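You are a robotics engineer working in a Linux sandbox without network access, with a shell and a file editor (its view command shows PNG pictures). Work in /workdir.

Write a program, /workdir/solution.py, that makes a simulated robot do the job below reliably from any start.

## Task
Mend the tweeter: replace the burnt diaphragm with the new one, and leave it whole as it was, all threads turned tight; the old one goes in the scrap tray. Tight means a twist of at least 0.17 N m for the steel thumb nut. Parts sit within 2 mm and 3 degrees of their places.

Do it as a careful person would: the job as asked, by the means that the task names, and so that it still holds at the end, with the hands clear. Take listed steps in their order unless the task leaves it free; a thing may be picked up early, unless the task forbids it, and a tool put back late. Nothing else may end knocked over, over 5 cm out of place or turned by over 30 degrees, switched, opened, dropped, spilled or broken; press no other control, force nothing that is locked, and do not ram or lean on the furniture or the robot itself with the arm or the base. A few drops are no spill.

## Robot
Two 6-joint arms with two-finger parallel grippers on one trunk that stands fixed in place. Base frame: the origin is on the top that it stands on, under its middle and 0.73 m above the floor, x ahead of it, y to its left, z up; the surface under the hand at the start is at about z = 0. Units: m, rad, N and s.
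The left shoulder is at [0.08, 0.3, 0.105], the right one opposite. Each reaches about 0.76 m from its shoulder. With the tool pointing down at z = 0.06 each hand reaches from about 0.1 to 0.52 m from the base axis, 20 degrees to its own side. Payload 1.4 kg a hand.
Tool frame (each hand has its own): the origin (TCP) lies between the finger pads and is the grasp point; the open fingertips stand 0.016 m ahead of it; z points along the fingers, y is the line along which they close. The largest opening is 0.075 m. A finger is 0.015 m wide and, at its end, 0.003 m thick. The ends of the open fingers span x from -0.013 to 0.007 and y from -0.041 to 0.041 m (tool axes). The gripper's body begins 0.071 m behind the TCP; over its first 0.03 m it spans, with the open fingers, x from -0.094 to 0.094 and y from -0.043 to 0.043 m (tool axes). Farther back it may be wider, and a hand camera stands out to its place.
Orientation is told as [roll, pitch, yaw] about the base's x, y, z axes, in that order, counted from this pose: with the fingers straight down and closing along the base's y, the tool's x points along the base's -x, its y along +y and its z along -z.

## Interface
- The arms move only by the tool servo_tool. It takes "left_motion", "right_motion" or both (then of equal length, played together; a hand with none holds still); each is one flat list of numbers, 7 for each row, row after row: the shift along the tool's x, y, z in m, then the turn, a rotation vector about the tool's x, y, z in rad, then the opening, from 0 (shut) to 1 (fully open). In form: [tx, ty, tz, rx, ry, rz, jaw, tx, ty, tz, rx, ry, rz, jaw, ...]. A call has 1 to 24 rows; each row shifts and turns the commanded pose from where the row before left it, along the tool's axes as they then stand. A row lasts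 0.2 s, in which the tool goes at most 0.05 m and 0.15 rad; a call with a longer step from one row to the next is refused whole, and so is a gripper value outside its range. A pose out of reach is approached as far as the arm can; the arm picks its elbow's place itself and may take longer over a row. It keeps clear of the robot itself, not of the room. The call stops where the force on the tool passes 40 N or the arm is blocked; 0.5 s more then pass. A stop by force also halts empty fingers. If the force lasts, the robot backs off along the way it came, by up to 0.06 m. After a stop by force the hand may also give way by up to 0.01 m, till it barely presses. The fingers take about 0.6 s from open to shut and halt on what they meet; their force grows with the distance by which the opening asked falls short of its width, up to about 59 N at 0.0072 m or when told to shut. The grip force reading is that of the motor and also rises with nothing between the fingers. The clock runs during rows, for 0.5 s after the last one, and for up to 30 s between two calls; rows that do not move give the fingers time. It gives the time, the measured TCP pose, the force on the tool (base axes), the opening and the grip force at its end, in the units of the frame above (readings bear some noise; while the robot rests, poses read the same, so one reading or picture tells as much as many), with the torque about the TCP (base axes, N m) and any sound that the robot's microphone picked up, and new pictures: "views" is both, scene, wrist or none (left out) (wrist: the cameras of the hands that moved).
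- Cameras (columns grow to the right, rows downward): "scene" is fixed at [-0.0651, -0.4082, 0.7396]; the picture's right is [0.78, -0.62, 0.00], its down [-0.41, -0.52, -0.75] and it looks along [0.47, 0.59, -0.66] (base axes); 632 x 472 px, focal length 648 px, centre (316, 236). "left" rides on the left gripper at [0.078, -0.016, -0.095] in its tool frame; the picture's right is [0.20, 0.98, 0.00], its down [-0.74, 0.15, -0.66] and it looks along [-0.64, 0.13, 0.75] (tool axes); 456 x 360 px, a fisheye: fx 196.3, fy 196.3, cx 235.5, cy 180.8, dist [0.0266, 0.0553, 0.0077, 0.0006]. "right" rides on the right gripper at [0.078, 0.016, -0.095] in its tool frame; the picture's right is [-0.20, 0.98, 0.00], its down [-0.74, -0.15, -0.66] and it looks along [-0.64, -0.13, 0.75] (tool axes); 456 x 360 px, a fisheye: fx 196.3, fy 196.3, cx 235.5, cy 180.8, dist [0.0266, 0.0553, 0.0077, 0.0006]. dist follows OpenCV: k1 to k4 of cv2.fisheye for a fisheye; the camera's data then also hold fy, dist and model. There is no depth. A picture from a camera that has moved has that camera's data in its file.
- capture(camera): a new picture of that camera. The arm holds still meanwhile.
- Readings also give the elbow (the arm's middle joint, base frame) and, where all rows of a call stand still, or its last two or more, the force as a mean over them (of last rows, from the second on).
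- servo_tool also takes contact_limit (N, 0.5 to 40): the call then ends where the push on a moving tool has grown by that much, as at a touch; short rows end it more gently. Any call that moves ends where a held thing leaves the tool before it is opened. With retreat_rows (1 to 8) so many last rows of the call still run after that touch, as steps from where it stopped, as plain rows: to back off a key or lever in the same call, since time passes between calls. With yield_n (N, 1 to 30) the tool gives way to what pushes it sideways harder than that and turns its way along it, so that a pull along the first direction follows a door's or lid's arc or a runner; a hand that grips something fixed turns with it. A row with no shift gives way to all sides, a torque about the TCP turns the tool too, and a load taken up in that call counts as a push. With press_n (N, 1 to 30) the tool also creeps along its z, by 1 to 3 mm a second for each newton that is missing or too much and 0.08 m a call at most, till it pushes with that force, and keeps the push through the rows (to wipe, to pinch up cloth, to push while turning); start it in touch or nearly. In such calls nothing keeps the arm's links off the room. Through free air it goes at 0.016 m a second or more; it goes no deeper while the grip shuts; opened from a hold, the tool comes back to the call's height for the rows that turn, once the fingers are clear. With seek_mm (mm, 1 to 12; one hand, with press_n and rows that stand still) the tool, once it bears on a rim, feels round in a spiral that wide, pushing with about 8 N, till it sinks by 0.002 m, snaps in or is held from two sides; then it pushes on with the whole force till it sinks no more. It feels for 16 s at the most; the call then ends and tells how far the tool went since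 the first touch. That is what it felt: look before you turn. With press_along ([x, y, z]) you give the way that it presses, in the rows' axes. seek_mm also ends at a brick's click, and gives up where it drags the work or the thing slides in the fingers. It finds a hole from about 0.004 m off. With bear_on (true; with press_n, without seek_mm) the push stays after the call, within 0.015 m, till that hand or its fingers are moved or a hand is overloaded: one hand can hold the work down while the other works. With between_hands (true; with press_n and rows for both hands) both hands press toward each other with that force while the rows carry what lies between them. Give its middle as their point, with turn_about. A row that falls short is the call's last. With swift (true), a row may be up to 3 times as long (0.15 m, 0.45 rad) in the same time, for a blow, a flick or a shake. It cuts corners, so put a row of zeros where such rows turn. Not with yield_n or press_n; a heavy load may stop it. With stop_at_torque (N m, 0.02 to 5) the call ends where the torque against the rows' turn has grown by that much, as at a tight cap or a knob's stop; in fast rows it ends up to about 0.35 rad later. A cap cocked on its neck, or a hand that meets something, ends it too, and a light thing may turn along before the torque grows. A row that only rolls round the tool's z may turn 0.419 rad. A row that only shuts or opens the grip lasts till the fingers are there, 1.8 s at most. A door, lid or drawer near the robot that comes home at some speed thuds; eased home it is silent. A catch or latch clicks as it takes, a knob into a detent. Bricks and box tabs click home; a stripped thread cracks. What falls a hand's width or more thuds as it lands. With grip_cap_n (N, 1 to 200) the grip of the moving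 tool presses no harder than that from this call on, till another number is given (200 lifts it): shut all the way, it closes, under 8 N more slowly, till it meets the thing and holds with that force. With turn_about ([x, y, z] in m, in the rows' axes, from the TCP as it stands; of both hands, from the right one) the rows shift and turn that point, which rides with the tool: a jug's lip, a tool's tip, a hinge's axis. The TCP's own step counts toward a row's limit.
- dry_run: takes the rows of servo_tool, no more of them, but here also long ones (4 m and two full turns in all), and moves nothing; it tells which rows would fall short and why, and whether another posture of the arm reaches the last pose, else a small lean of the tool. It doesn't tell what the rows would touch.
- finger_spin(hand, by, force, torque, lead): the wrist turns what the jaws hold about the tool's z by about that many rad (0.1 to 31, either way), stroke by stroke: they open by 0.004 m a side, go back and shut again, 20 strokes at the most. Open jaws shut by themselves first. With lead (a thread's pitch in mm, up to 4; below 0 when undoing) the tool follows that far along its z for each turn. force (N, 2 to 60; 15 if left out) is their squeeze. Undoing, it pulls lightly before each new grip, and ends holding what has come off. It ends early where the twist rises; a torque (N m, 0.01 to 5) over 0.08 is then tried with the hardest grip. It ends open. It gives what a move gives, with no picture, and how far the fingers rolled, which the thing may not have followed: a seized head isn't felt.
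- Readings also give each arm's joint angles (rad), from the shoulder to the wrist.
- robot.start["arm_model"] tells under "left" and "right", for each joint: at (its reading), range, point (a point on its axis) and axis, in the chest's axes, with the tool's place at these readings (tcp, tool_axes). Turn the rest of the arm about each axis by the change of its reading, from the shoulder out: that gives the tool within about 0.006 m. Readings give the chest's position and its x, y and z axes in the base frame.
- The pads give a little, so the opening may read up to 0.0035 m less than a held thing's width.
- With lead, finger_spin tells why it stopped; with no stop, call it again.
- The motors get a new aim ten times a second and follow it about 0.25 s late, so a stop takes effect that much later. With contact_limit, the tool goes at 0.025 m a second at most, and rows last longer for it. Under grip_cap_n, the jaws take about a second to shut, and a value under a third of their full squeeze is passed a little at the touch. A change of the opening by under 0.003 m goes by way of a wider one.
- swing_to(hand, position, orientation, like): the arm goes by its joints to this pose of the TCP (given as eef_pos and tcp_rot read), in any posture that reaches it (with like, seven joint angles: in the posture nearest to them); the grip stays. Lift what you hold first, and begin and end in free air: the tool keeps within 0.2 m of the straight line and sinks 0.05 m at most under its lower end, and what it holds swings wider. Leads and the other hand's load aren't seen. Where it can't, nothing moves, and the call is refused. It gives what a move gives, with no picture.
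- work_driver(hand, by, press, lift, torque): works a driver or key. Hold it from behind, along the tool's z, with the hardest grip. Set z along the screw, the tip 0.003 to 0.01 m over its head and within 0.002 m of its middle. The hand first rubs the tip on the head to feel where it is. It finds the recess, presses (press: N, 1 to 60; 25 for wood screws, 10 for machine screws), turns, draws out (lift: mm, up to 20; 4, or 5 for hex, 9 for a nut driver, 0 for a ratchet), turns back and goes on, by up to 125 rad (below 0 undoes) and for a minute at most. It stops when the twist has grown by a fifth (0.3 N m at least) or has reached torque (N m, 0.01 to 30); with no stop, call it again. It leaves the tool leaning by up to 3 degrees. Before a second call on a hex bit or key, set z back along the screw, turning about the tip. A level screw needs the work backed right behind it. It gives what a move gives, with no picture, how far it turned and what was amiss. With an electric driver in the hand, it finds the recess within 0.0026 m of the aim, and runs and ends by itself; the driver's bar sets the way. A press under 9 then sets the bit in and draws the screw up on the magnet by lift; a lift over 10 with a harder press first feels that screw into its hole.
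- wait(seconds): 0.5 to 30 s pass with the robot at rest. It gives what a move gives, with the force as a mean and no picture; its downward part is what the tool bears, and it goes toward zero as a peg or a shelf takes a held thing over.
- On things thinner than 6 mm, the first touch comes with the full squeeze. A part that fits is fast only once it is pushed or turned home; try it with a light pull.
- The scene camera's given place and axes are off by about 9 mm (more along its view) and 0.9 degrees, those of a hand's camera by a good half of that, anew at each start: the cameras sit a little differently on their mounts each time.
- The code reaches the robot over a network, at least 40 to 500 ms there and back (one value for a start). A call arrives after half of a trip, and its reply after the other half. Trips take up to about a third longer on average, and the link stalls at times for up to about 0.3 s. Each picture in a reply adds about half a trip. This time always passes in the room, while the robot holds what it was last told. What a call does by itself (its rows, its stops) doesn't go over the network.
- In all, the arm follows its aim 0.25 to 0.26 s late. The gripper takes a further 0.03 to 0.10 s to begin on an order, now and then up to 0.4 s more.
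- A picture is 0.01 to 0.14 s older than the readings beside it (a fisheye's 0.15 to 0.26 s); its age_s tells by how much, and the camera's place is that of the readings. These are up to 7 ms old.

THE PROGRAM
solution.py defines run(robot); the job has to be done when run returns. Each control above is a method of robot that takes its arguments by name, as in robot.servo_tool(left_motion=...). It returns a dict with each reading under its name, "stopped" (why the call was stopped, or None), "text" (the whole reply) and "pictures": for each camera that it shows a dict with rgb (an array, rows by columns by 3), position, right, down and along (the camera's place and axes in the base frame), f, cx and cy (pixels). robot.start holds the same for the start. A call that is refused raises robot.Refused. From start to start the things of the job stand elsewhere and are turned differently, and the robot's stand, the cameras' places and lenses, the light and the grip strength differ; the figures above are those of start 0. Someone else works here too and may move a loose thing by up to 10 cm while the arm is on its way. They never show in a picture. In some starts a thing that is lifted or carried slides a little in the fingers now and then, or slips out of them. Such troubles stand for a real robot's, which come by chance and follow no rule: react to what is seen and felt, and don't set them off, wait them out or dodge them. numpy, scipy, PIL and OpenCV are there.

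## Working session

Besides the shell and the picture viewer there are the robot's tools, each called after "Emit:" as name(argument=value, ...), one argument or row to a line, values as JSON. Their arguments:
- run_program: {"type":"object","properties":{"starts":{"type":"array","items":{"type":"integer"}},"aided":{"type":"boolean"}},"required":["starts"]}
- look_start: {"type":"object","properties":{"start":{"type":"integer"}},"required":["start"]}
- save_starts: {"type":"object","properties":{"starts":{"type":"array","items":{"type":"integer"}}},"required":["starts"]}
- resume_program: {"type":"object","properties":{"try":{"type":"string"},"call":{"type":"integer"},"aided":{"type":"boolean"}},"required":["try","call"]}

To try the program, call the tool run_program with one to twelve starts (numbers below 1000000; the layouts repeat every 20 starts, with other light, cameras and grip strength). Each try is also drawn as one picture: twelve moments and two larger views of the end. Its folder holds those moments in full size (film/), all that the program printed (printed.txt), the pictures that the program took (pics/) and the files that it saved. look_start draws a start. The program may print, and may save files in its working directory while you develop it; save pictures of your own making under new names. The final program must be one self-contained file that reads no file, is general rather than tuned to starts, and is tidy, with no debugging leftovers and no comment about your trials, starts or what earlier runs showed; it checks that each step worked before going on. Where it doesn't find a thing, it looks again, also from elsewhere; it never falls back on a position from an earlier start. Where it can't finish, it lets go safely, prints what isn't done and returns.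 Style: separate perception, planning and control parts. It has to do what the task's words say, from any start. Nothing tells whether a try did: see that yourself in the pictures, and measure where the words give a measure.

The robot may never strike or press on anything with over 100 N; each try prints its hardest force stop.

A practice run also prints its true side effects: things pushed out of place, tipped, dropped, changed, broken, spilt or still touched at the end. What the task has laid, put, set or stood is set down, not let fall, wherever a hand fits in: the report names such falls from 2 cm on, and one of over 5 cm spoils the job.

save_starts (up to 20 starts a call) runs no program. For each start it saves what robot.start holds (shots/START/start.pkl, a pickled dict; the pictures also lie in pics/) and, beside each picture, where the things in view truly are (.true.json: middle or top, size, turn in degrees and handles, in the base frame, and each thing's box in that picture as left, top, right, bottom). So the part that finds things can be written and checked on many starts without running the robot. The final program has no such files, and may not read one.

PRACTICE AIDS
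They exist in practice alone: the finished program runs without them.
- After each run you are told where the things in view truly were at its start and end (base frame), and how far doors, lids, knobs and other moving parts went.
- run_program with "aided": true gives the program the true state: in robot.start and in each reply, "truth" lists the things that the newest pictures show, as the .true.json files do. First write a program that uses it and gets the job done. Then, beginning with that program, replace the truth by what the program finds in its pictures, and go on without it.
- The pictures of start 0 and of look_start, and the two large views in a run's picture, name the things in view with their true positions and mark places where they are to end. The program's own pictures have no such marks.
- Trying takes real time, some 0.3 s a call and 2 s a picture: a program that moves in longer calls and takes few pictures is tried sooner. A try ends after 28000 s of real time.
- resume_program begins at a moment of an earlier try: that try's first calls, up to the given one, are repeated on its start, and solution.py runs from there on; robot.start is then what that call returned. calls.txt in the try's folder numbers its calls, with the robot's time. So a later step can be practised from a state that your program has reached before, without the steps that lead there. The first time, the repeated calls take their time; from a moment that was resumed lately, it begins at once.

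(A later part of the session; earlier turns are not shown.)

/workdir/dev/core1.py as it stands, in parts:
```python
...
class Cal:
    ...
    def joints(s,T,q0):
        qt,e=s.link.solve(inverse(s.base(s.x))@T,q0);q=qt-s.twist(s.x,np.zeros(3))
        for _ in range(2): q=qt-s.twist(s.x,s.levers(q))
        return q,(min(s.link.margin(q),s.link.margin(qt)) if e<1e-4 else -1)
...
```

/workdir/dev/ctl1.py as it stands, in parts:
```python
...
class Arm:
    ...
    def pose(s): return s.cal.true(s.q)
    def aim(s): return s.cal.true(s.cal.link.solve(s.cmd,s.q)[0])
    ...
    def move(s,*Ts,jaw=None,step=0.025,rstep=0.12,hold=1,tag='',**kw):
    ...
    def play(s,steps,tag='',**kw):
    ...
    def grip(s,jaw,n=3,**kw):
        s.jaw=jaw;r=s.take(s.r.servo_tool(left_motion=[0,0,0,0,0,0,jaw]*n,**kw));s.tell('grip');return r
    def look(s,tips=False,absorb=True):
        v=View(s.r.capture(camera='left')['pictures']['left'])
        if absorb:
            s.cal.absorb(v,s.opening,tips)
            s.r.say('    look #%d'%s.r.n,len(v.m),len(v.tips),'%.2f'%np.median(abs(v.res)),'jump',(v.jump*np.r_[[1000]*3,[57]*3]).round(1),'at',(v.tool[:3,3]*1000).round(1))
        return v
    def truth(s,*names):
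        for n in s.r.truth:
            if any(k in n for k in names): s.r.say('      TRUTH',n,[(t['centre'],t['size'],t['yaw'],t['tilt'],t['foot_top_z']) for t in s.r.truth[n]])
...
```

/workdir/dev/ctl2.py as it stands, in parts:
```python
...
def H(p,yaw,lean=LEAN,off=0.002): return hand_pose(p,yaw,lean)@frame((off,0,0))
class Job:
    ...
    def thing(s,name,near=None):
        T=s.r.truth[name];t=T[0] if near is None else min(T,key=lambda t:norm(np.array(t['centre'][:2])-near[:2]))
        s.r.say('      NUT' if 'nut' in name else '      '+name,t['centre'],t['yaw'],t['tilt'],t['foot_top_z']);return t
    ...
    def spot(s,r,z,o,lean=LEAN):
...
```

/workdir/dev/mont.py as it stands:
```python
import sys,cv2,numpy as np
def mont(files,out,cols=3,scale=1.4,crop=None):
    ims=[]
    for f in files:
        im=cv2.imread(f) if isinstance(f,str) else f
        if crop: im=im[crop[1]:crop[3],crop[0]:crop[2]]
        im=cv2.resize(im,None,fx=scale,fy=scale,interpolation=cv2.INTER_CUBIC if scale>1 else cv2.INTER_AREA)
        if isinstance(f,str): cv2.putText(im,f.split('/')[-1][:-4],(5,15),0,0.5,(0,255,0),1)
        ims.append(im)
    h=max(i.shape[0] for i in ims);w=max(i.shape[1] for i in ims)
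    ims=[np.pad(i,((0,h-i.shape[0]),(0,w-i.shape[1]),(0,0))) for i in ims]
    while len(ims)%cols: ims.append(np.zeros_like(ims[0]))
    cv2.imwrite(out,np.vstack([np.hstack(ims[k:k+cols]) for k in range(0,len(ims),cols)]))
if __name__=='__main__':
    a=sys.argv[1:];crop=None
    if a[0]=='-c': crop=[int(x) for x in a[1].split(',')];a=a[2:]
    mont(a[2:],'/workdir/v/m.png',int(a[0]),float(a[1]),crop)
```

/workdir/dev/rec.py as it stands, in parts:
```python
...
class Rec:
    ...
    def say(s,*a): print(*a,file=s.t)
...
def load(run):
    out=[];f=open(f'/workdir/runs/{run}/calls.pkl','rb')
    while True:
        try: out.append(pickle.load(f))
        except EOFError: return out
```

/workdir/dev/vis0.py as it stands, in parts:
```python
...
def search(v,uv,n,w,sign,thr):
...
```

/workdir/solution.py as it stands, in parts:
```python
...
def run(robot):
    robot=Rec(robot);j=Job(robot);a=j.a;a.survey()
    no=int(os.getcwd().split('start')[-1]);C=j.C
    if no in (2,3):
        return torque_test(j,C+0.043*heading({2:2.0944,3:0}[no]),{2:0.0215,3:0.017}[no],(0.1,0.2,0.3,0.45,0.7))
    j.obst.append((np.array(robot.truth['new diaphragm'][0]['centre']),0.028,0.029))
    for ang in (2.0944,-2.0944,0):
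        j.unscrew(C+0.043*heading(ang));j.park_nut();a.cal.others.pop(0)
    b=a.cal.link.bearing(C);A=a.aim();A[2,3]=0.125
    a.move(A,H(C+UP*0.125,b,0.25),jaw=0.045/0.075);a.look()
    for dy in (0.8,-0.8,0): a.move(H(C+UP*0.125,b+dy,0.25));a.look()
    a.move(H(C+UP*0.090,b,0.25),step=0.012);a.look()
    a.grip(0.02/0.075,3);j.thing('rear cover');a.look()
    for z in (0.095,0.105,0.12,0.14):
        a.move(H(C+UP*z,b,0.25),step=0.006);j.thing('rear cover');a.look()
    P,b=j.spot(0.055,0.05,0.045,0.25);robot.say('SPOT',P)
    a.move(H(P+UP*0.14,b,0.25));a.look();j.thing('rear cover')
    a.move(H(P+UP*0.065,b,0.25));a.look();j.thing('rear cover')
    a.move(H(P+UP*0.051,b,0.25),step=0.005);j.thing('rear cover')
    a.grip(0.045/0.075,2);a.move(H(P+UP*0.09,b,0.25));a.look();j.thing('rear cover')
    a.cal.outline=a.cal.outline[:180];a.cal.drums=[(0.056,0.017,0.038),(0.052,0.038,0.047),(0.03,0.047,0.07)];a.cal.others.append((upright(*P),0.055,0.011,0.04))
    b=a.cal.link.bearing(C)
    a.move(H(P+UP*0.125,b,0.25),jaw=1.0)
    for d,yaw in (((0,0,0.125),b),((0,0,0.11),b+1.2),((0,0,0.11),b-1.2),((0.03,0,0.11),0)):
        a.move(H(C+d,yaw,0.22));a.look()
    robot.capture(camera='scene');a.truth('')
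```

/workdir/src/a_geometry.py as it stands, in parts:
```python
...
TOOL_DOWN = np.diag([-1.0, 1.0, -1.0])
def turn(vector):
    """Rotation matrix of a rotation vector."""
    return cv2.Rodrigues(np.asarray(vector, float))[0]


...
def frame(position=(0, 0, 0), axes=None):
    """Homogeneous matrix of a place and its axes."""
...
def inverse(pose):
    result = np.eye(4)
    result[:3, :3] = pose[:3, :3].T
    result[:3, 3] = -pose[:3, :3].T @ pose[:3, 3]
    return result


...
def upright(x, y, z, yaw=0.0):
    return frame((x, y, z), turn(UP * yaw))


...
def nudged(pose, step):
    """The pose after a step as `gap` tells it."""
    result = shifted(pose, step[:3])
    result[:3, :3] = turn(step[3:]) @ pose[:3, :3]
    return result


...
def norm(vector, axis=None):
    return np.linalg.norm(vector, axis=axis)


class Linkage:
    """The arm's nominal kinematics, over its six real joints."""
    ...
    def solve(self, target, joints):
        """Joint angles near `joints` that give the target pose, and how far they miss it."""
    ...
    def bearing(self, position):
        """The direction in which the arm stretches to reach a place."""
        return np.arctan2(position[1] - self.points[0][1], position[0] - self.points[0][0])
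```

View /workdir/v/m.png

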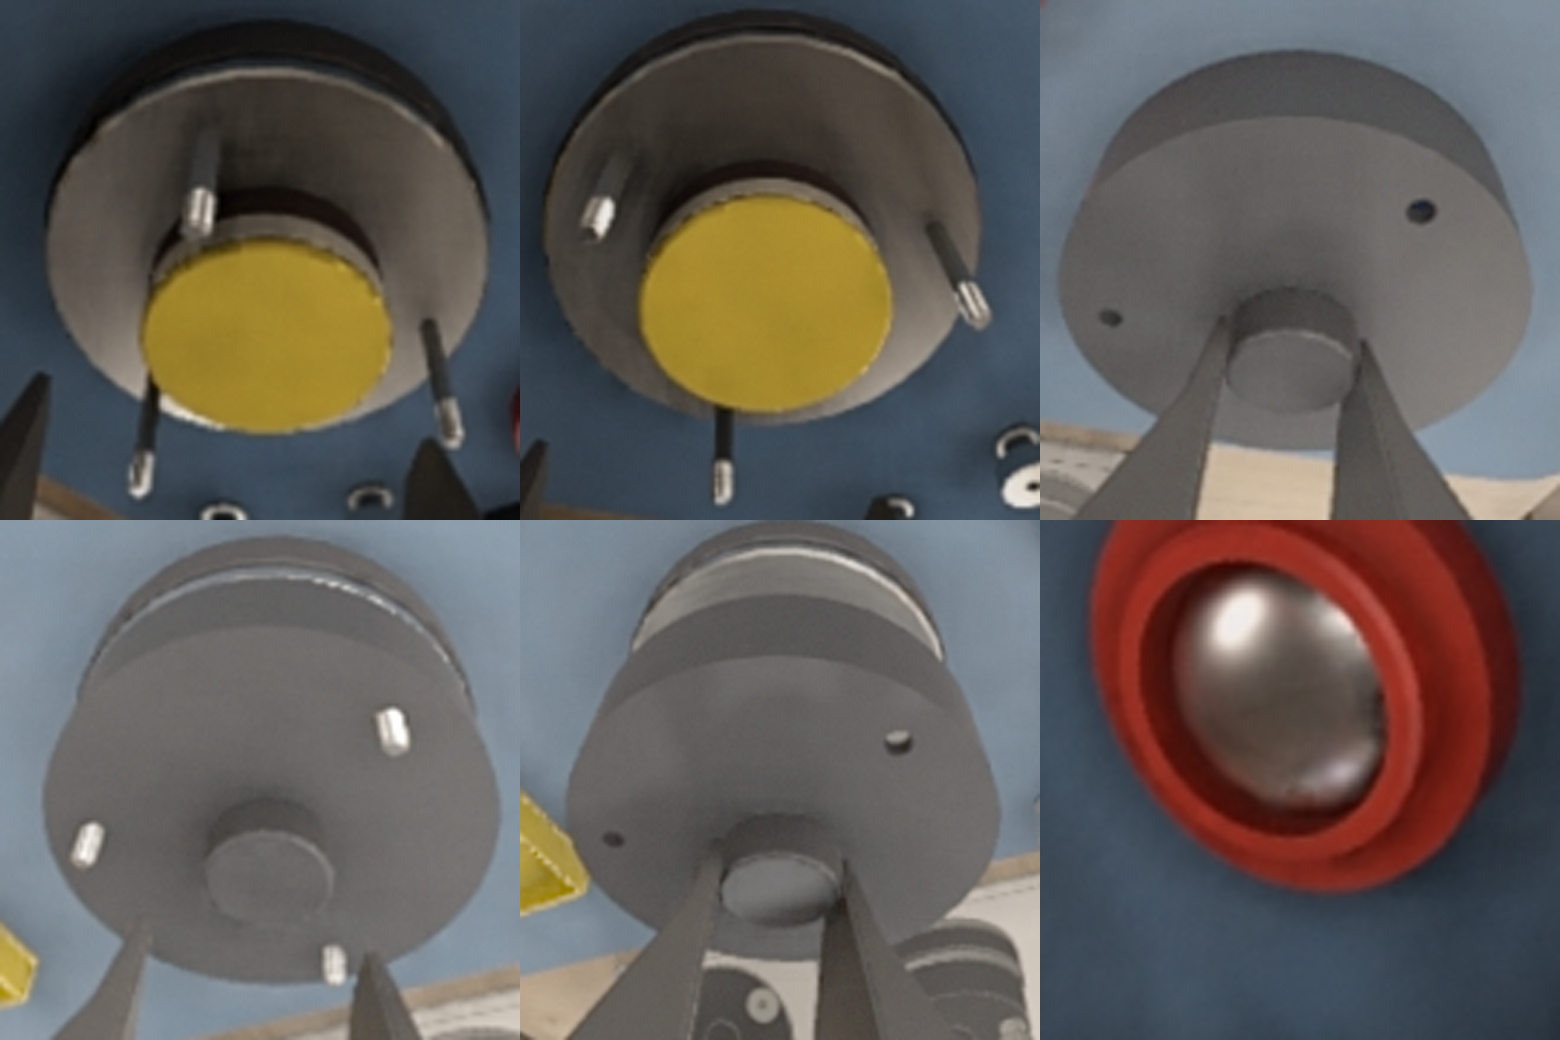

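```bash
cd /workdir; cat > dev/lag.py <<'E'
import sys; sys.path.insert(0,'/workdir/dev')
from core1 import *
from rec import load
def series(run):
    L=load(run);link=Linkage(L[0][2],'left');out=[]
    def rd(r): return frame(r['left_eef_pos'],Rotation.from_euler('xyz',r['left_tcp_rot']).as_matrix()@TOOL_DOWN)
    cmd=rd(L[0][2]);qc=link.solve(cmd,link.home)[0];qp=qc
    for n,(nm,kw,r) in enumerate(L):
        if nm!='servo_tool': continue
        rows=np.array(kw['left_motion']).reshape(-1,7);Q=[qc]
        for row in rows:
            cmd=cmd@frame(row[:3],turn(row[3:6]));qc=link.solve(cmd,qc)[0];Q.append(qc)
        q=link.solve(rd(r),qc)[0]
        if r['stopped']: cmd=rd(r);qc=q
        out.append((n,np.array(Q),q,qp,r));qp=q
    return out
if __name__=='__main__':
    for n,Q,q,qp,r in series(sys.argv[1]):
        if int(sys.argv[2])<=n<=int(sys.argv[3]): print(n,len(Q)-1,'dcmd',((Q[-1]-Q[0])*1000).round().astype(int),'moved',((q-qp)*1000).round().astype(int),'lag',((Q[-1]-q)*1000).round().astype(int),'g',round(r['left_grip_force']))
E
python3 dev/lag.py 007_start0 1 17;python3 dev/lag.py 007_start0 28 40; python3 dev/lag.py 007_start0 85 125
```

```text
1 8 dcmd [ 327 -145   71   57    5  327] moved [ 325 -142   72   52   -1  323] lag [ 2 -3 -1  5  6  4] g 0
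3 10 dcmd [ -23 -120  179 -126    1  887] moved [ -22 -114  174 -118    6  889] lag [ 0 -9  5 -3  1  3] g 0
5 7 dcmd [-233  -96  129  -31    1 -832] moved [-228 -104  131  -26    2 -824] lag [-5 -1  3 -7  0 -6] g 0
7 9 dcmd [ 424  210 -305   89    3  829] moved [ 418  196 -285   68    0  821] lag [  1  12 -17  15   2   3] g 0
9 14 dcmd [  134   138  -188    53    -5 -1270] moved [  134   148  -204    68    -1 -1263] lag [ 1  3 -2 -1 -2 -4] g 0
11 14 dcmd [   73  -211   282   -69    -4 -1326] moved [   73  -204   281   -72    -6 -1323] lag [ 1 -5 -1  2  0 -7] g 0
13 10 dcmd [-208 -172  380 -207    3  694] moved [-206 -171  375 -201    2  684] lag [-1 -5  4 -4  1  4] g 0
15 9 dcmd [ 128  150 -336  -37    6  724] moved [ 121  138 -327  -39    1  723] lag [ 6  6 -5 -2  6  5] g 0
17 4 dcmd [   3   -1  117 -116   -2    2] moved [   6    1  109 -113    1    4] lag [ 3  5  3 -6  2  2] g 0
28 24 dcmd [ 0  0 -2  2  0  0] moved [ -3 -20  -6   7   1   5] lag [ 2  4 -5  1 -4  2] g 16
29 2 dcmd [  0   0 -16  16   0   0] moved [ -2  -1 -15  10   0  -3] lag [ 4  6 -7  7 -4  5] g 16
30 16 dcmd [   12   -61    37  -282  -199 -1946] moved [   12   -44    22  -270  -200 -1940] lag [  5 -10   8  -5  -3  -1] g 16
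32 10 dcmd [-328  158  115 -274   -2  -12] moved [-324  149  124 -281   -5  -19] lag [ 2 -1 -2  3  0  6] g 16
34 5 dcmd [ -1  22  40 -61   2   3] moved [  0  16  33 -51   0   0] lag [ 1  5  6 -7  2  9] g 16
35 2 dcmd [0 0 0 0 0 0] moved [ 1 -1  2 -3  2  6] lag [ 0  5  4 -4  0  2] g 0
36 3 dcmd [   0  -33 -121  154    0    0] moved [  -2  -23 -109  141   -1   -2] lag [ 2 -5 -8  8  1  4] g 0
38 12 dcmd [ 482   48 -301  252    2   12] moved [ 476   36 -294  249    0   12] lag [  7   7 -15  12   3   4] g 0
40 4 dcmd [   2   -6  123 -121   -4    0] moved [   1    0  106 -106    0   -1] lag [ 8  2  1 -2 -1  4] g 0
85 2 dcmd [0 0 0 0 0 0] moved [-2  2 -2  0 -1 -2] lag [  0 -14  25 -13   4   3] g 0
86 3 dcmd [   0  -17 -136  153    0    0] moved [  -2  -10 -119  139    0   -2] lag [  1 -22   8   2   4   5] g 0
88 10 dcmd [ 341 -246  142   74    1   12] moved [ 336 -245  127   86   -1   11] lag [  6 -24  23 -11   5   6] g 0
90 8 dcmd [  3  25 -37  91 176 786] moved [  5   4 -14  70 174 786] lag [ 5 -3  0 10  7  6] g 0
92 15 dcmd [   -1    -2     3    -8  -357 -1570] moved [   -1     2    -2    -8  -349 -1565] lag [ 5 -7  5 10 -1  0] g 0
94 8 dcmd [ -2 -21  34 -83 178 782] moved [  0 -13  31 -74 170 775] lag [  3 -15   8   1   7   8] g 0
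96 4 dcmd [   0   -3  141 -140    2    3] moved [   2  -12  133 -130    2    4] lag [ 1 -6 17 -9  8  7] g 0
98 3 dcmd [0 0 0 0 0 0] moved [ 1  0  2 -2  9  3] lag [ 0 -6 15 -7 -1  5] g 50
100 2 dcmd [  0   0 -18  19  -1   0] moved [ 1 -1  1  0  0  1] lag [-1 -6 -3 12 -2  4] g 50
102 3 dcmd [  0  -1 -39  40   0  -1] moved [ -1  12 -42  44  -1   1] lag [  1 -19   0   8  -1   2] g 50
104 4 dcmd [ -1   1 -62  60   0   0] moved [  1   1 -58  62   0   0] lag [ -1 -19  -4   6  -1   2] g 51
106 5 dcmd [  2   8 -91  82   0   0] moved [  0   4 -85  81   0   0] lag [  0 -14 -10   7  -1   1] g 50
108 11 dcmd [-645 -158  202  -42    0  -21] moved [-638 -164  205  -41    1  -17] lag [ -7  -8 -13   6  -2  -3] g 51
110 5 dcmd [  -2   15  283 -297    2    0] moved [  -3   20  269 -289    3   -1] lag [ -6 -13   1  -2  -2  -3] g 50
112 4 dcmd [  1  10  42 -53   1   1] moved [ -3   3  16 -21  -3   0] lag [ -2  -7  27 -34   1  -3] g 50
113 2 dcmd [0 0 0 0 0 0] moved [  3  -4   6 -12  -6   3] lag [ -5  -3  22 -22   7  -5] g 0
114 3 dcmd [   0  -26 -127  152    0    0] moved [   1   -7 -104  120    1    1] lag [ -6 -21  -1  11   6  -6] g 0
116 7 dcmd [  -2    9 -153  189 -144 -611] moved [  -1   -1 -158  192 -131 -608] lag [ -7 -11   4   7  -7  -8] g 0
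117 11 dcmd [ 645  172 -221   32  143  631] moved [ 639  172 -229   38  134  621] lag [ -1 -12  12   1   2   2] g 0
119 11 dcmd [  -9   27   19   98  199 1180] moved [  -9   26   22   88  195 1177] lag [ -1 -10   8  10   5   6] g 0
121 21 dcmd [   21    -3     1   -10  -405 -2360] moved [   17    -1    -1     1  -396 -2350] lag [  4 -12  11  -1  -4  -4] g 0
123 17 dcmd [ -63   82 -111  -61  327 1767] moved [ -57   75 -102  -72  318 1757] lag [-2 -5  2 10  5  6] g 0
```

```bash
cd /workdir; cat >> dev/ctl2.py <<'E'
    def settle(s,T,n=5,tol=0.0004,gain=1.0):
        a=s.a;out=[]
        for k in range(n+1):
            e=gap(T,a.pose());out.append((e*np.r_[[1000]*3,[57]*3]).round(1))
            if k==n or (norm(e[:2])<tol and abs(e[2])<0.001 and norm(e[3:])<0.008): break
            a.play([(nudged(a.aim(),e*gain),a.jaw),(None,a.jaw)])
        s.r.say('SETTLE',*out)
    def slide(s,T,step=0.005,**kw):
        a=s.a;a.move(nudged(a.aim(),gap(T,a.pose())),step=step,**kw)
    def up(s,z,**kw):
        A=s.a.aim();A[2,3]=z;s.a.move(A,**kw)
    def where(s,name): return np.r_[s.r.truth[name][0]['centre'][:2],0]
    def pick(s,name,P,z,yaw,lean,width,squeeze=0.003,high=0.125):
        a=s.a;o=min(1,(width+0.012)/0.075)
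        s.up(high);a.move(H(P+UP*high,yaw,lean,0),jaw=o);a.look()
        a.move(H(P+UP*(z+0.02),yaw,lean,0));a.look();s.settle(H(P+UP*(z+0.02),yaw,lean,0));s.slide(H(P+UP*z,yaw,lean,0));s.settle(H(P+UP*z,yaw,lean,0),2,0.001);a.look()
        a.grip((width-squeeze)/0.075,3);s.thing(name);held=inverse(a.pose())@upright(*P[:2],0,yaw)
        s.slide(H(P+UP*(z+0.015),yaw,lean,0));a.look();s.thing(name);s.up(high);a.look();s.thing(name)
    def put(s,name,P,z,yaw,lean,high=0.125,fine=True):
        a=s.a
        a.move(H(P+UP*high,yaw,lean,0));a.look()
        s.slide(H(P+UP*(z+0.018),yaw,lean,0),0.012);a.look()
        if fine: s.settle(H(P+UP*(z+0.018),yaw,lean,0));a.look()
        for dz in (0.012,0.007,0.003,0,-0.002) if fine else (-0.001,):
            s.slide(H(P+UP*(z+dz),yaw,lean,0));s.thing(name)
        a.look();a.grip(min(1,a.jaw+0.014/0.075),3);s.thing(name);s.slide(H(P+UP*(z+0.03),yaw,lean,0),0.01);a.look();s.thing(name)
E
python3 - <<'E'
s=open('/workdir/solution.py').read()
s=s.replace("robot=Rec(robot);","robot=Rec(robot,('007_start0',124));").replace("no=int(os.getcwd().split('start')[-1])","no=0")
s=s.replace("    robot.capture(camera='scene');a.truth('')\n","""    j.obst.append((P,0.055,0.055));K=P;kb=a.cal.link.bearing(K)
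    robot.servo_tool(right_motion=[0.03,-0.012,-0.008,0,0,0,1]*4)
    a.cal.drums=[(0.056,0.017,0.038),(0.052,0.038,0.047)]
    j.pick('yellow damper cap',C,0.078,0,0.1,0.055)
    Q,qb=j.spot(0.028,0.03,0.067,0.1);robot.say('SPOT',Q)
    j.put('yellow damper cap',Q,0.030,qb,0.1,fine=False)
    j.pick('burnt diaphragm',C,0.066,0,0.15,0.056)
    T=j.where('scrap tray') if 'centre' in robot.truth['scrap tray'][0] else None
    b=a.cal.link.bearing(T)
    a.move(H((C+T)/2+UP*0.11,b,0.35,0));a.look()
    j.put('burnt diaphragm',T,0.039,b,0.42,high=0.085,fine=False)
    a.move(H(T+UP*0.085,b,0.42,0),H((C+T)/2+UP*0.125,b,0.35,0))
    for yaw in (-1.2,0,0.6): a.move(H(C+UP*0.11,yaw,0.15));a.look()
    D=j.where('new diaphragm')
    j.pick('new diaphragm',D,0.030,1.4,0.1,0.056)
    j.put('new diaphragm',C,0.066,0,0.1)
    j.pick('yellow damper cap',j.where('yellow damper cap'),0.030,qb,0.1,0.055)
    j.put('yellow damper cap',C,0.078,0,0.1)
    j.pick('rear cover',j.where('rear cover'),0.055,kb,0.25,0.030,0.006,high=0.145)
    t=robot.truth['rear cover'][0];P=a.pose();yaw=np.arctan2(-P[0,1],P[1,1])+np.radians(-90-t['yaw'])
    a.move(H(C+UP*0.145,yaw,0.25,0));a.look();j.settle(H(C+UP*0.137,yaw,0.25,0));a.look();j.thing('rear cover')
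    for z in (0.128,0.12,0.114,0.110,0.107,0.104,0.10,0.095,0.090):
        j.slide(H(C+UP*z,yaw,0.25,0));j.thing('rear cover');a.look()
        if a.pose()[2,3]>z+0.005: break
""")
open('/workdir/solution.py','w').write(s)
E
python3 - <<'E'
import sys;sys.path.insert(0,'/workdir/dev')
from ctl2 import *
from rec import load
L=load('007_start0');c=Cal(L[0][2]);T=np.array([0.387,-0.145,0]);b=c.link.bearing(T);C=np.array([0.367,0.065,0])
for P,y,l in ((T+UP*0.085,b,0.42),(T+UP*0.039,b,0.42),((C+T)/2+UP*0.125,b,0.35),(C+UP*0.125,0,0.1),(C+UP*0.145,-0.65,0.25),(C+UP*0.11,0.6,0.15),(np.array([0.337,0.199,0.125]),1.4,0.1)):
    q,m=c.joints(H(P,y,l,0),c.link.home);print(q.round(2),round(m,2))
print(c.link.limits.T)
E
```

```text
[0.94 1.21 0.4  1.45 1.57 0.  ] -1
[0.94 1.01 0.67 1.04 1.57 0.  ] 0.5
[ 0.82  0.63  0.98  1.18  1.53 -0.11] 0.36
[0.61 0.53 1.14 1.39 1.63 0.61] 0.15
[0.65 0.39 1.26 1.24 1.57 0.  ] 0.3
[0.61 0.46 1.3  1.33 1.71 1.2 ] 0.21
[0.26 0.08 1.73 1.34 1.67 1.66] 0.19
[[-2.5831 -1.5359  0.0349 -1.5359  0.0349 -2.0595]
 [ 3.0194  2.0595  3.0543  1.5359  3.1067  2.0595]]
```

Emit:
resume_program(
  try="007_start0",
  call=124,
  aided=true,
)

```text
start 0: the program ran to its end; ended at 538 s after 169 calls; force stops 0; side effects: hd cover is still touched; picture: runs/008_start0/film.png
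truly, at the start (base frame, m): new diaphragm middle [0.337, 0.199, 0.02], turned 57.0 degrees; rear cover middle [0.367, 0.065, 0.069], turned -90.0 degrees; steel thumb nut middle [0.41, 0.065, 0.089], turned -90.0 degrees; steel thumb nut middle [0.346, 0.102, 0.089], turned -90.0 degrees; steel thumb nut middle [0.346, 0.028, 0.089], turned -90.0 degrees; scrap tray top [0.387, -0.145, 0.015], turned -90.0 degrees; scrap tray middle [0.387, -0.145, 0.023], turned -90.0 degrees; horn tweeter magnet middle [0.367, 0.065, 0.049], turned -90.0 degrees; repair board middle [0.357, 0.065, 0.006], turned -90.0 degrees; tweeter leaflet middle [0.643, 0.049, 0.133], turned -91.0 degrees; flight case left latch middle [0.488, -0.617, -0.015], turned to 0.0 degrees (shut 0.0, open 70.0); cable reeler crank middle [0.306, 0.68, 0.312], turned to 0.0 degrees (shut 0.0, open 360.0)
truly, at the end (base frame, m): rear cover middle [0.366, 0.065, 0.073], turned -90.0 degrees; steel thumb nut middle [0.485, 0.156, 0.024], turned -77.0 degrees; steel thumb nut middle [0.43, 0.188, 0.024], turned -92.0 degrees; steel thumb nut middle [0.24, 0.01, 0.024], turned -146.0 degrees; burnt diaphragm middle [0.388, -0.145, 0.024], turned -143.0 degrees; scrap tray top [0.387, -0.145, 0.015], turned -90.0 degrees; horn tweeter magnet middle [0.367, 0.065, 0.049], turned -90.0 degrees; repair board middle [0.357, 0.065, 0.006], turned -90.0 degrees; scrap tray middle [0.387, -0.145, 0.023], turned -90.0 degrees; tweeter leaflet middle [0.643, 0.049, 0.133], turned -91.0 degrees; flight case left latch middle [0.488, -0.617, -0.015], turned to 0.0 degrees (shut 0.0, open 70.0)
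truly, parts that move: flight case left latch turns from 0 (shut) to 70 (open) degrees: 0 at the start, 0 to 0 on the way, 0 at the end; cable reeler crank turns from 0 (shut) to 360 (open) degrees: 0 at the start, 0 to 0 on the way, 0 at the end
  return _methods._mean(a, axis=axis, dtype=dtype,
  ret = ret.dtype.type(ret / rcount)
```

```bash
cd /workdir; cat > dev/sv.py <<'E'
import sys,re
t=open(f'/workdir/runs/{sys.argv[1]}/log.txt').read();a,b=int(sys.argv[2]),int(sys.argv[3]);on=False;out=''
for l in t.split('\n'):
    m=re.match(r'#(\d+) .*?o(\S+) g(\S+) F\[(.*?)\] T\[.*?\](.*)',l)
    if m:
        on=a<=int(m[1])<=b
        if on: out+=f"\n#{m[1]} g{float(m[3]):.0f} Fz{m[4].split(', ')[2]} {m[5].strip()[:70]}"
        continue
    if not on: continue
    l=re.sub(r' +',' ',l)
    if 'look' in l: m=re.search(r'#(\d+) (\d+) \d (\S+) jump \[ ?(\S+ \S+ \S+)',l);out+=f" L{m[1]}({m[2]}:{m[4]})"
    elif ' at [' in l: out+=' '+re.search(r'at (\[.*?\])',l)[1]
    elif 'SETTLE' in l: out+='\nSETTLE '+' | '.join(' '.join(x.split()[:3]) for x in re.findall(r'\[(.*?)\]',l))
    else: out+=re.sub(r'0\.(\d\d\d)',lambda m:str(int(m[1])),l.replace(', ',','))[:90].replace('yellow damper ','').replace(' diaphragm','').replace('rear ','')
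print(out)
E
python3 dev/sv.py 008_start0 125 400 | grep -v -E '^#[0-9]+ g[0-9]+ Fz\S+ +\[[^]]*\]$'
```

```text
#125 g0 Fz-1.4 
#127 g0 Fz2.0  [371.6 63.6 123.6] L128(145:0.3 0.7 -0.5)
#129 g0 Fz0.0  [370.1 65. 93.7] L130(130:0.5 1.2 -0.8)
SETTLE -3.4 -0.5 4.6 | -0.2 0. -0.5
SETTLE 1.1 1.2 -3.7 | 0.3 0.1 -0.1 L134(127:-0.1 -0.2 -0.6)
#135 g18 Fz0.2  [365.9 64.1 77.9] cap [367,64,65] -90.0 0 [59,71]
#136 g18 Fz-3.2  [367.6 63.9 91.9] L137(132:-0.4 -0.5 -0.5) cap [369,63,79] -90.0 0 [73,85]
#138 g17 Fz-2.3  [366.6 64.3 124.5] L139(139:-0.7 -0.5 -0.2) cap [368,64,112] -89.0 0 [105,118]SPOT [233 0.16 0. ]
#140 g17 Fz-2.6  [236.1 159.3 123.2] L141(174:0.2 0.4 0.2)
#142 g17 Fz0.9  [232.3 160.5 49.7] L143(109:0.5 0.1 0.)
#144 g18 Fz3.7  [233.7 158.5 29.8] cap [234,158,17] -129.0 0 [11,23] L145(97:0.8 0.3 -0.)
#146 g0 Fz0.8  [233.3 159.4 28.2] cap [234,158,17] -129.0 0 [11,23]
#147 g0 Fz-0.9  [232.9 160. 56.6] L148(137:0.2 -0.1 0.) cap [234,158,17] -129.0 0 [11,23]
#150 g0 Fz-1.3  [368.9 62. 122.5] L151(147:-0.6 -0.6 -0.1)
#152 g0 Fz2.9  [369.3 62. 85. ] L153(131:-0.8 -0.7 -0.4)
SETTLE -2.1 3.1 1.3 | 1.2 -0.4 3.5 | -0.6 -1.3 0.8 | -1. 0.8 -1.7 | -0.8 0.3 -1.3 | 0.5 -0.4 0.9
SETTLE 0.3 -0.3 -0.9 L160(111:0. 0. -0.6)
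#161 g15 Fz0.3  [367.2 65.2 66.7] burnt [367,65,56] -90.0 1 [47,66]
#162 g16 Fz-1.9  [367.1 65.6 79.2] L163(128:-0. 0.3 -0.7) burnt [367,65,69] -90.0 1 [59,79]
#164 g16 Fz-0.4  [367.3 65.2 123.6] L165(137:0.2 0.4 -0.2) burnt [367,65,113] -90.0 1 [104,123]
#166 g16 Fz-1.9  [378.3 -40. 107.9] L167(100:0.5 1.2 0.6) MARGIN -1
#168 g16 Fz-0.6  [ 382. -135. 55.1] L169(0:0. 0. 0.)
#170 g15 Fz3.0  [ 383.9 -140.2 50.1] L171(0:0. 0. 0.)
#172 g16 Fz0.4  [ 386.6 -144.6 38.6] burnt [389,-146,28] -143.0 8 [15,41] L173(50:-0.1 0.3 -0.2)
#174 g0 Fz0.8  [ 387.4 -144.8 38.9] burnt [388,-145,24] -143.0 0 [15,33]
#175 g0 Fz0.3  [ 388.1 -146.5 74.6] L176(58:0.5 0.6 -0.3) burnt [388,-145,24] -143.0 0 [15,33] MARGIN -1
#178 g0 Fz0.1  [368.8 63.4 106.3] L179(162:-0.5 -0.6 -0.1)
#180 g0 Fz-0.6  [367.9 61.2 106.6] L181(139:-0.4 -0.6 -0.6)
#182 g0 Fz-2.1  [367.1 59.6 105.5] L183(157:-0.6 -0.5 -0.2)
#185 g0 Fz-0.7  [340.2 196.1 122.9] L186(120:-0.5 -0.8 0.4)
#187 g0 Fz0.6  [339.5 196.3 49.8] L188(89:-0.6 -0.2 0.2)
SETTLE -2.3 2.2 0.4 | -0.8 -0.2 1.9 | -0. -0.4 0.1
SETTLE 0.8 -0.1 -2. | 1.3 -0.2 1.1 | -0.4 0.3 0.4 L194(66:-0.5 -0.3 -0.3)
#195 g10 Fz0.7  [337.5 198.8 30. ] new [338,199,0.02] 58.0 0 [11,29]
#196 g11 Fz-0.9  [336.7 199. 41.8] L197(86:-0.4 -0.4 -0.4) new [337,199,32] 58.0 0 [23,41]
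#198 g10 Fz-1.7  [338.3 198.4 120.9] L199(118:-0. 0.2 0.1) new [339,199,111] 58.0 0 [102,0.12]
#200 g10 Fz-4.8  [370.4 64.8 123.6] L201(137:1.1 1.6 -0.4)
#202 g11 Fz0.8  [367. 63.6 80.6] L203(128:0.7 1.2 -0.6)
SETTLE 0.4 1.8 3.6 | 0.8 0.8 -1.6 | 0.3 -0.2 0.5 L206(130:-0.4 -0.4 -0.9)
#207 g11 Fz0.7  [366.3 63.9 81.9] new [366,64,73] -23.0 1 [63,82]
#208 g11 Fz-0.3  [367.3 66.3 73.2] new [366,66,64] -22.0 1 [55,73]
#209 g10 Fz-0.8  [367.4 64.9 68.7] new [367,65,0.06] -22.0 1 [0.05,69]
#210 g11 Fz0.7  [366.8 64.9 66.2] new [367,66,57] -22.0 1 [48,66]
#211 g11 Fz2.3  [367.2 64.6 65.3] new [367,66,56] -22.0 0 [47,66] L212(117:0.4 0.3 -0.6)
#213 g0 Fz0.9  [367.1 66.3 63.3] new [367,66,56] -22.0 0 [47,65]
#214 g0 Fz-1.4  [367.7 65.8 95.5] L215(133:0.6 0.7 -0.4) new [367,66,56] -22.0 0 [47,65]
#217 g0 Fz0.2  [236.9 156.1 123.8] L218(208:0.3 0.5 0.3)
#219 g0 Fz1.4  [237.2 155.7 50.7] L220(129:0. -0.2 0.)
SETTLE -2.9 2.9 -0.5 | 0.4 0.1 1.7 | 0.1 -0.2 1.5 | -0.4 0.5 -1. | 0.5 0.1 -0.5 | 0.3 -0.1 -0.4
SETTLE 0. -0.5 -0.9 L227(111:0.1 -0.2 0.1)
#228 g17 Fz-0.3  [234.2 158.6 31. ] cap [234,158,17] -129.0 0 [11,23]
#229 g18 Fz-0.6  [234.1 159. 41.2] L230(106:-0.2 -0.3 0.) cap [234,159,27] -128.0 0 [21,33]
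#231 g18 Fz-1.1  [233.8 159. 123.4] L232(175:-0.2 -0. 0.2) cap [234,158,0.11] -128.0 0 [104,116]
#233 g17 Fz-0.3  [368.2 61.8 123. ] L234(138:-0.5 -0.7 -0.2)
#235 g18 Fz1.3  [367.4 65.1 96.2] L236(135:-0.6 -0.4 -0.5)
SETTLE -0.3 -0.4 0.2 | 0.3 -1. 1.6 | -0.2 -0.7 0.6 | -0.1 -0.6 0.5 | -0.9 0.3 -1.9 | 0.1 0.7 -1.1 L242(135:0.4 0.4 -0.5)
#243 g17 Fz-2.7  [367.2 66.4 91.7] cap [368,66,78] -90.0 0 [72,84]
#244 g18 Fz1.7  [367.4 64.3 86.8] cap [369,65,74] -90.0 0 [67,0.08]
#245 g17 Fz1.0  [365.7 65.4 78.5] cap [367,66,65] -90.0 0 [59,71]
#246 g17 Fz2.0  [365.7 65.3 78.6] cap [367,66,65] -90.0 0 [59,71]
#247 g17 Fz2.6  [366. 65.5 78.3] cap [367,66,65] -90.0 0 [59,71] L248(130:0.2 0.7 -0.2)
#249 g0 Fz1.4  [366.7 65.2 76.9] cap [367,66,65] -90.0 0 [59,71]
#250 g0 Fz-2.1  [369.4 63.4 106.7] L251(138:-0.1 -0.1 -0.1) cap [367,66,65] -90.0 0 [59,71]
#253 g0 Fz2.2  [411.4 287.7 143.1] L254(117:-0.2 -0.2 0.7)
#255 g0 Fz0.9  [411.7 287.3 77.3] L256(91:0.1 0.4 0.4)
SETTLE -3.9 0.1 -2. | 1.6 0.2 5.6 | 0.9 0.1 1.9 | -0.5 0.2 -0.6 | -0.1 -0.3 -1. | -0.1 0.3 -0.8
SETTLE -0.2 0.2 -2.6 | -0.7 0.6 -0.9 L264(81:0.3 0.6 0.3)
#265 g35 Fz0.8  [408.8 288.4 55.6] cover [408,288,33] -54.0 0 [11,55]
#266 g34 Fz-1.9  [405. 288.6 63.5] L267(81:0.1 0.8 -0.) cover [404,288,0.04] -54.0 2 [16,64]
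#268 g35 Fz-3.0  [405.9 288. 136.6] L269(93:-0.1 0.7 0.2) cover [405,288,113] -54.0 2 [89,138]
#270 g34 Fz-2.8  [369.3 67.2 138.2] L271(122:0.4 0.5 0.1)
SETTLE -2.3 -2.1 -1.1 | 0. 1.1 2.2 | 0.7 0.8 -0.3 | 0.3 0. -0.4 L275(119:-0. -0.2 -0.2) cover [365,64,114] -90.0 1 [92,137]
#276 g35 Fz0.5  [367. 64.3 129.1] cover [366,65,106] -90.0 0 [84,129] L277(120:0.3 -0.2 0.6)
#278 g35 Fz-2.6  [366.9 65.6 118.1] cover [365,66,95] -90.0 1 [72,117] L279(115:0.1 0.1 -0.2)
#280 g35 Fz0.0  [366.9 64.7 114.5] cover [366,65,91] -90.0 0 [69,114] L281(116:-0. 0.1 -0.2)
#282 g35 Fz-1.7  [367. 64.2 110.7] cover [366,64,88] -90.0 1 [65,111] L283(115:-0.4 -0.3 -0.1)
#284 g35 Fz-0.7  [367.2 64.3 107.1] cover [366,64,84] -90.0 1 [62,107] L285(114:-0.5 -0.6 -0.2)
#286 g35 Fz-1.1  [367.1 65. 105.1] cover [367,66,82] -90.0 0 [0.06,104] L287(115:0.1 -0.4 -0.2)
#288 g35 Fz-1.3  [367.6 65.1 99. ] cover [366,65,76] -90.0 0 [54,99] L289(116:-0.4 -0.7 -0.2)
#290 g35 Fz-1.6  [367.2 64.5 98.2] cover [366,65,76] -90.0 0 [53,98] L291(116:-0.2 -0.5 0.)
#292 g34 Fz3.7  [367.1 64.6 95.8] cover [366,65,73] -90.0 1 [51,96] L293(118:-0.2 -0.4 0.2)
```

```bash
cd /workdir; cat > dev/pic.py <<'E'
import sys;sys.path.insert(0,'/workdir/dev')
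import cv2,numpy as np
from rec import load
from mont import mont
def tiles(run,ns,box=(150,30,320,200),size=390,g=0.7,cols=4):
    L=load(run);o=[]
    for n in ns:
        im=list(L[n][2]['pictures'].values())[0]['rgb'][box[1]:box[3],box[0]:box[2],::-1].astype(float)
        im=cv2.resize((255*(im/255)**g).astype(np.uint8),None,fx=size/im.shape[1],fy=size/im.shape[1],interpolation=cv2.INTER_CUBIC);cv2.putText(im,str(n),(5,15),0,0.5,(0,255,0),1);o.append(im)
    mont(o,'/workdir/v/m.png',cols,1.0)
if __name__=='__main__':
    a=sys.argv;kw={}
    if len(a)>3: kw['box']=[int(x) for x in a[3].split(',')]
    if len(a)>4: kw['cols']=int(a[4]);kw['size']=1560//int(a[4])
    tiles(a[1],[int(x) for x in a[2].split(',')],**kw)
E
python3 dev/pic.py 008_start0 151,165,179,181,173,199,206,215,236,251,275,293
```

```text
(no output)
```

View /workdir/v/m.png

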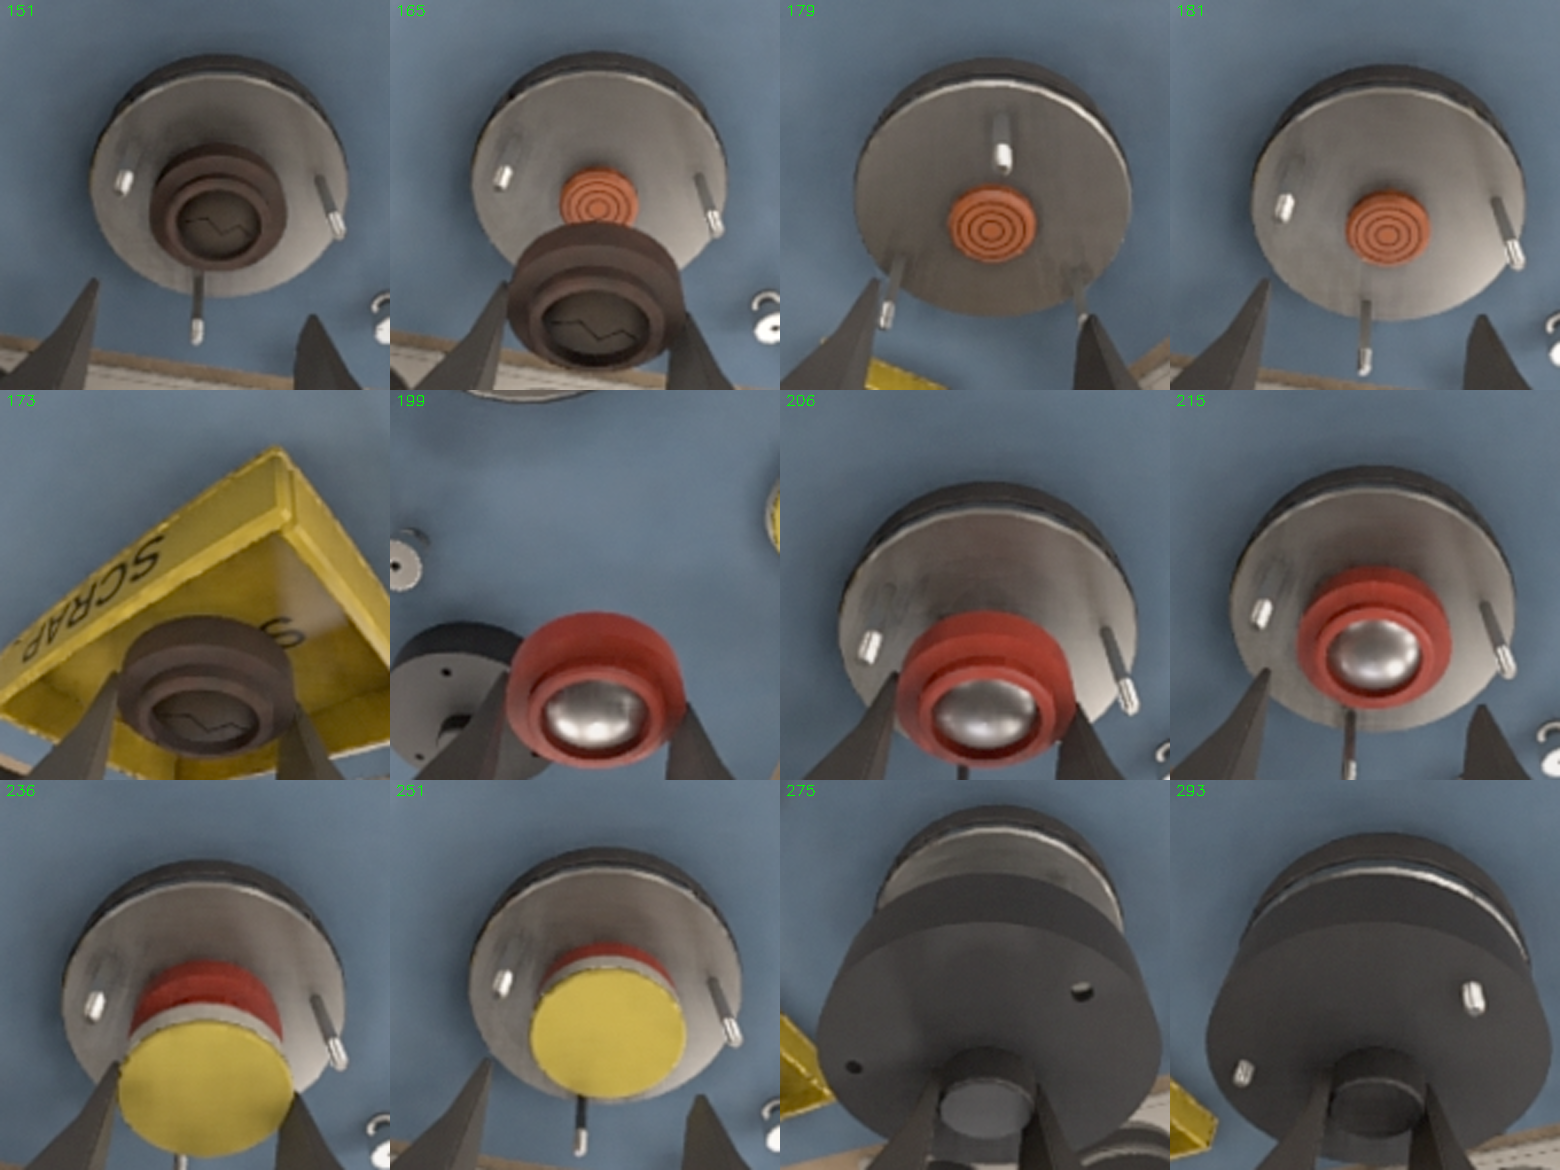

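```bash
cd /workdir; python3 - <<'E'
import sys;sys.path.insert(0,'/workdir/dev')
import cv2,numpy as np
from rec import load
from mont import mont
o=[]
for run in ('007_start6','006_start1','006_start5','007_start0'):
    L=load(run);caps=[n for n,l in enumerate(L) if l[0]=='capture' and n>14]
    sel=caps[:10] if run[2]=='6' else caps[5:15]
    if run[2]=='6': sel=caps[2:12]
    for n in sel:
        im=L[n][2]['pictures']['left']['rgb'][95:195,190:280,::-1].astype(float)
        im=cv2.resize((255*(im/255)**0.8).astype(np.uint8),None,fx=2.2*1,fy=2.2,interpolation=cv2.INTER_CUBIC);cv2.putText(im,str(n),(5,15),0,0.5,(0,255,0),1);o.append(im)
mont(o,'v/m.png',8,1.0)
E
```

```text
(no output)
```

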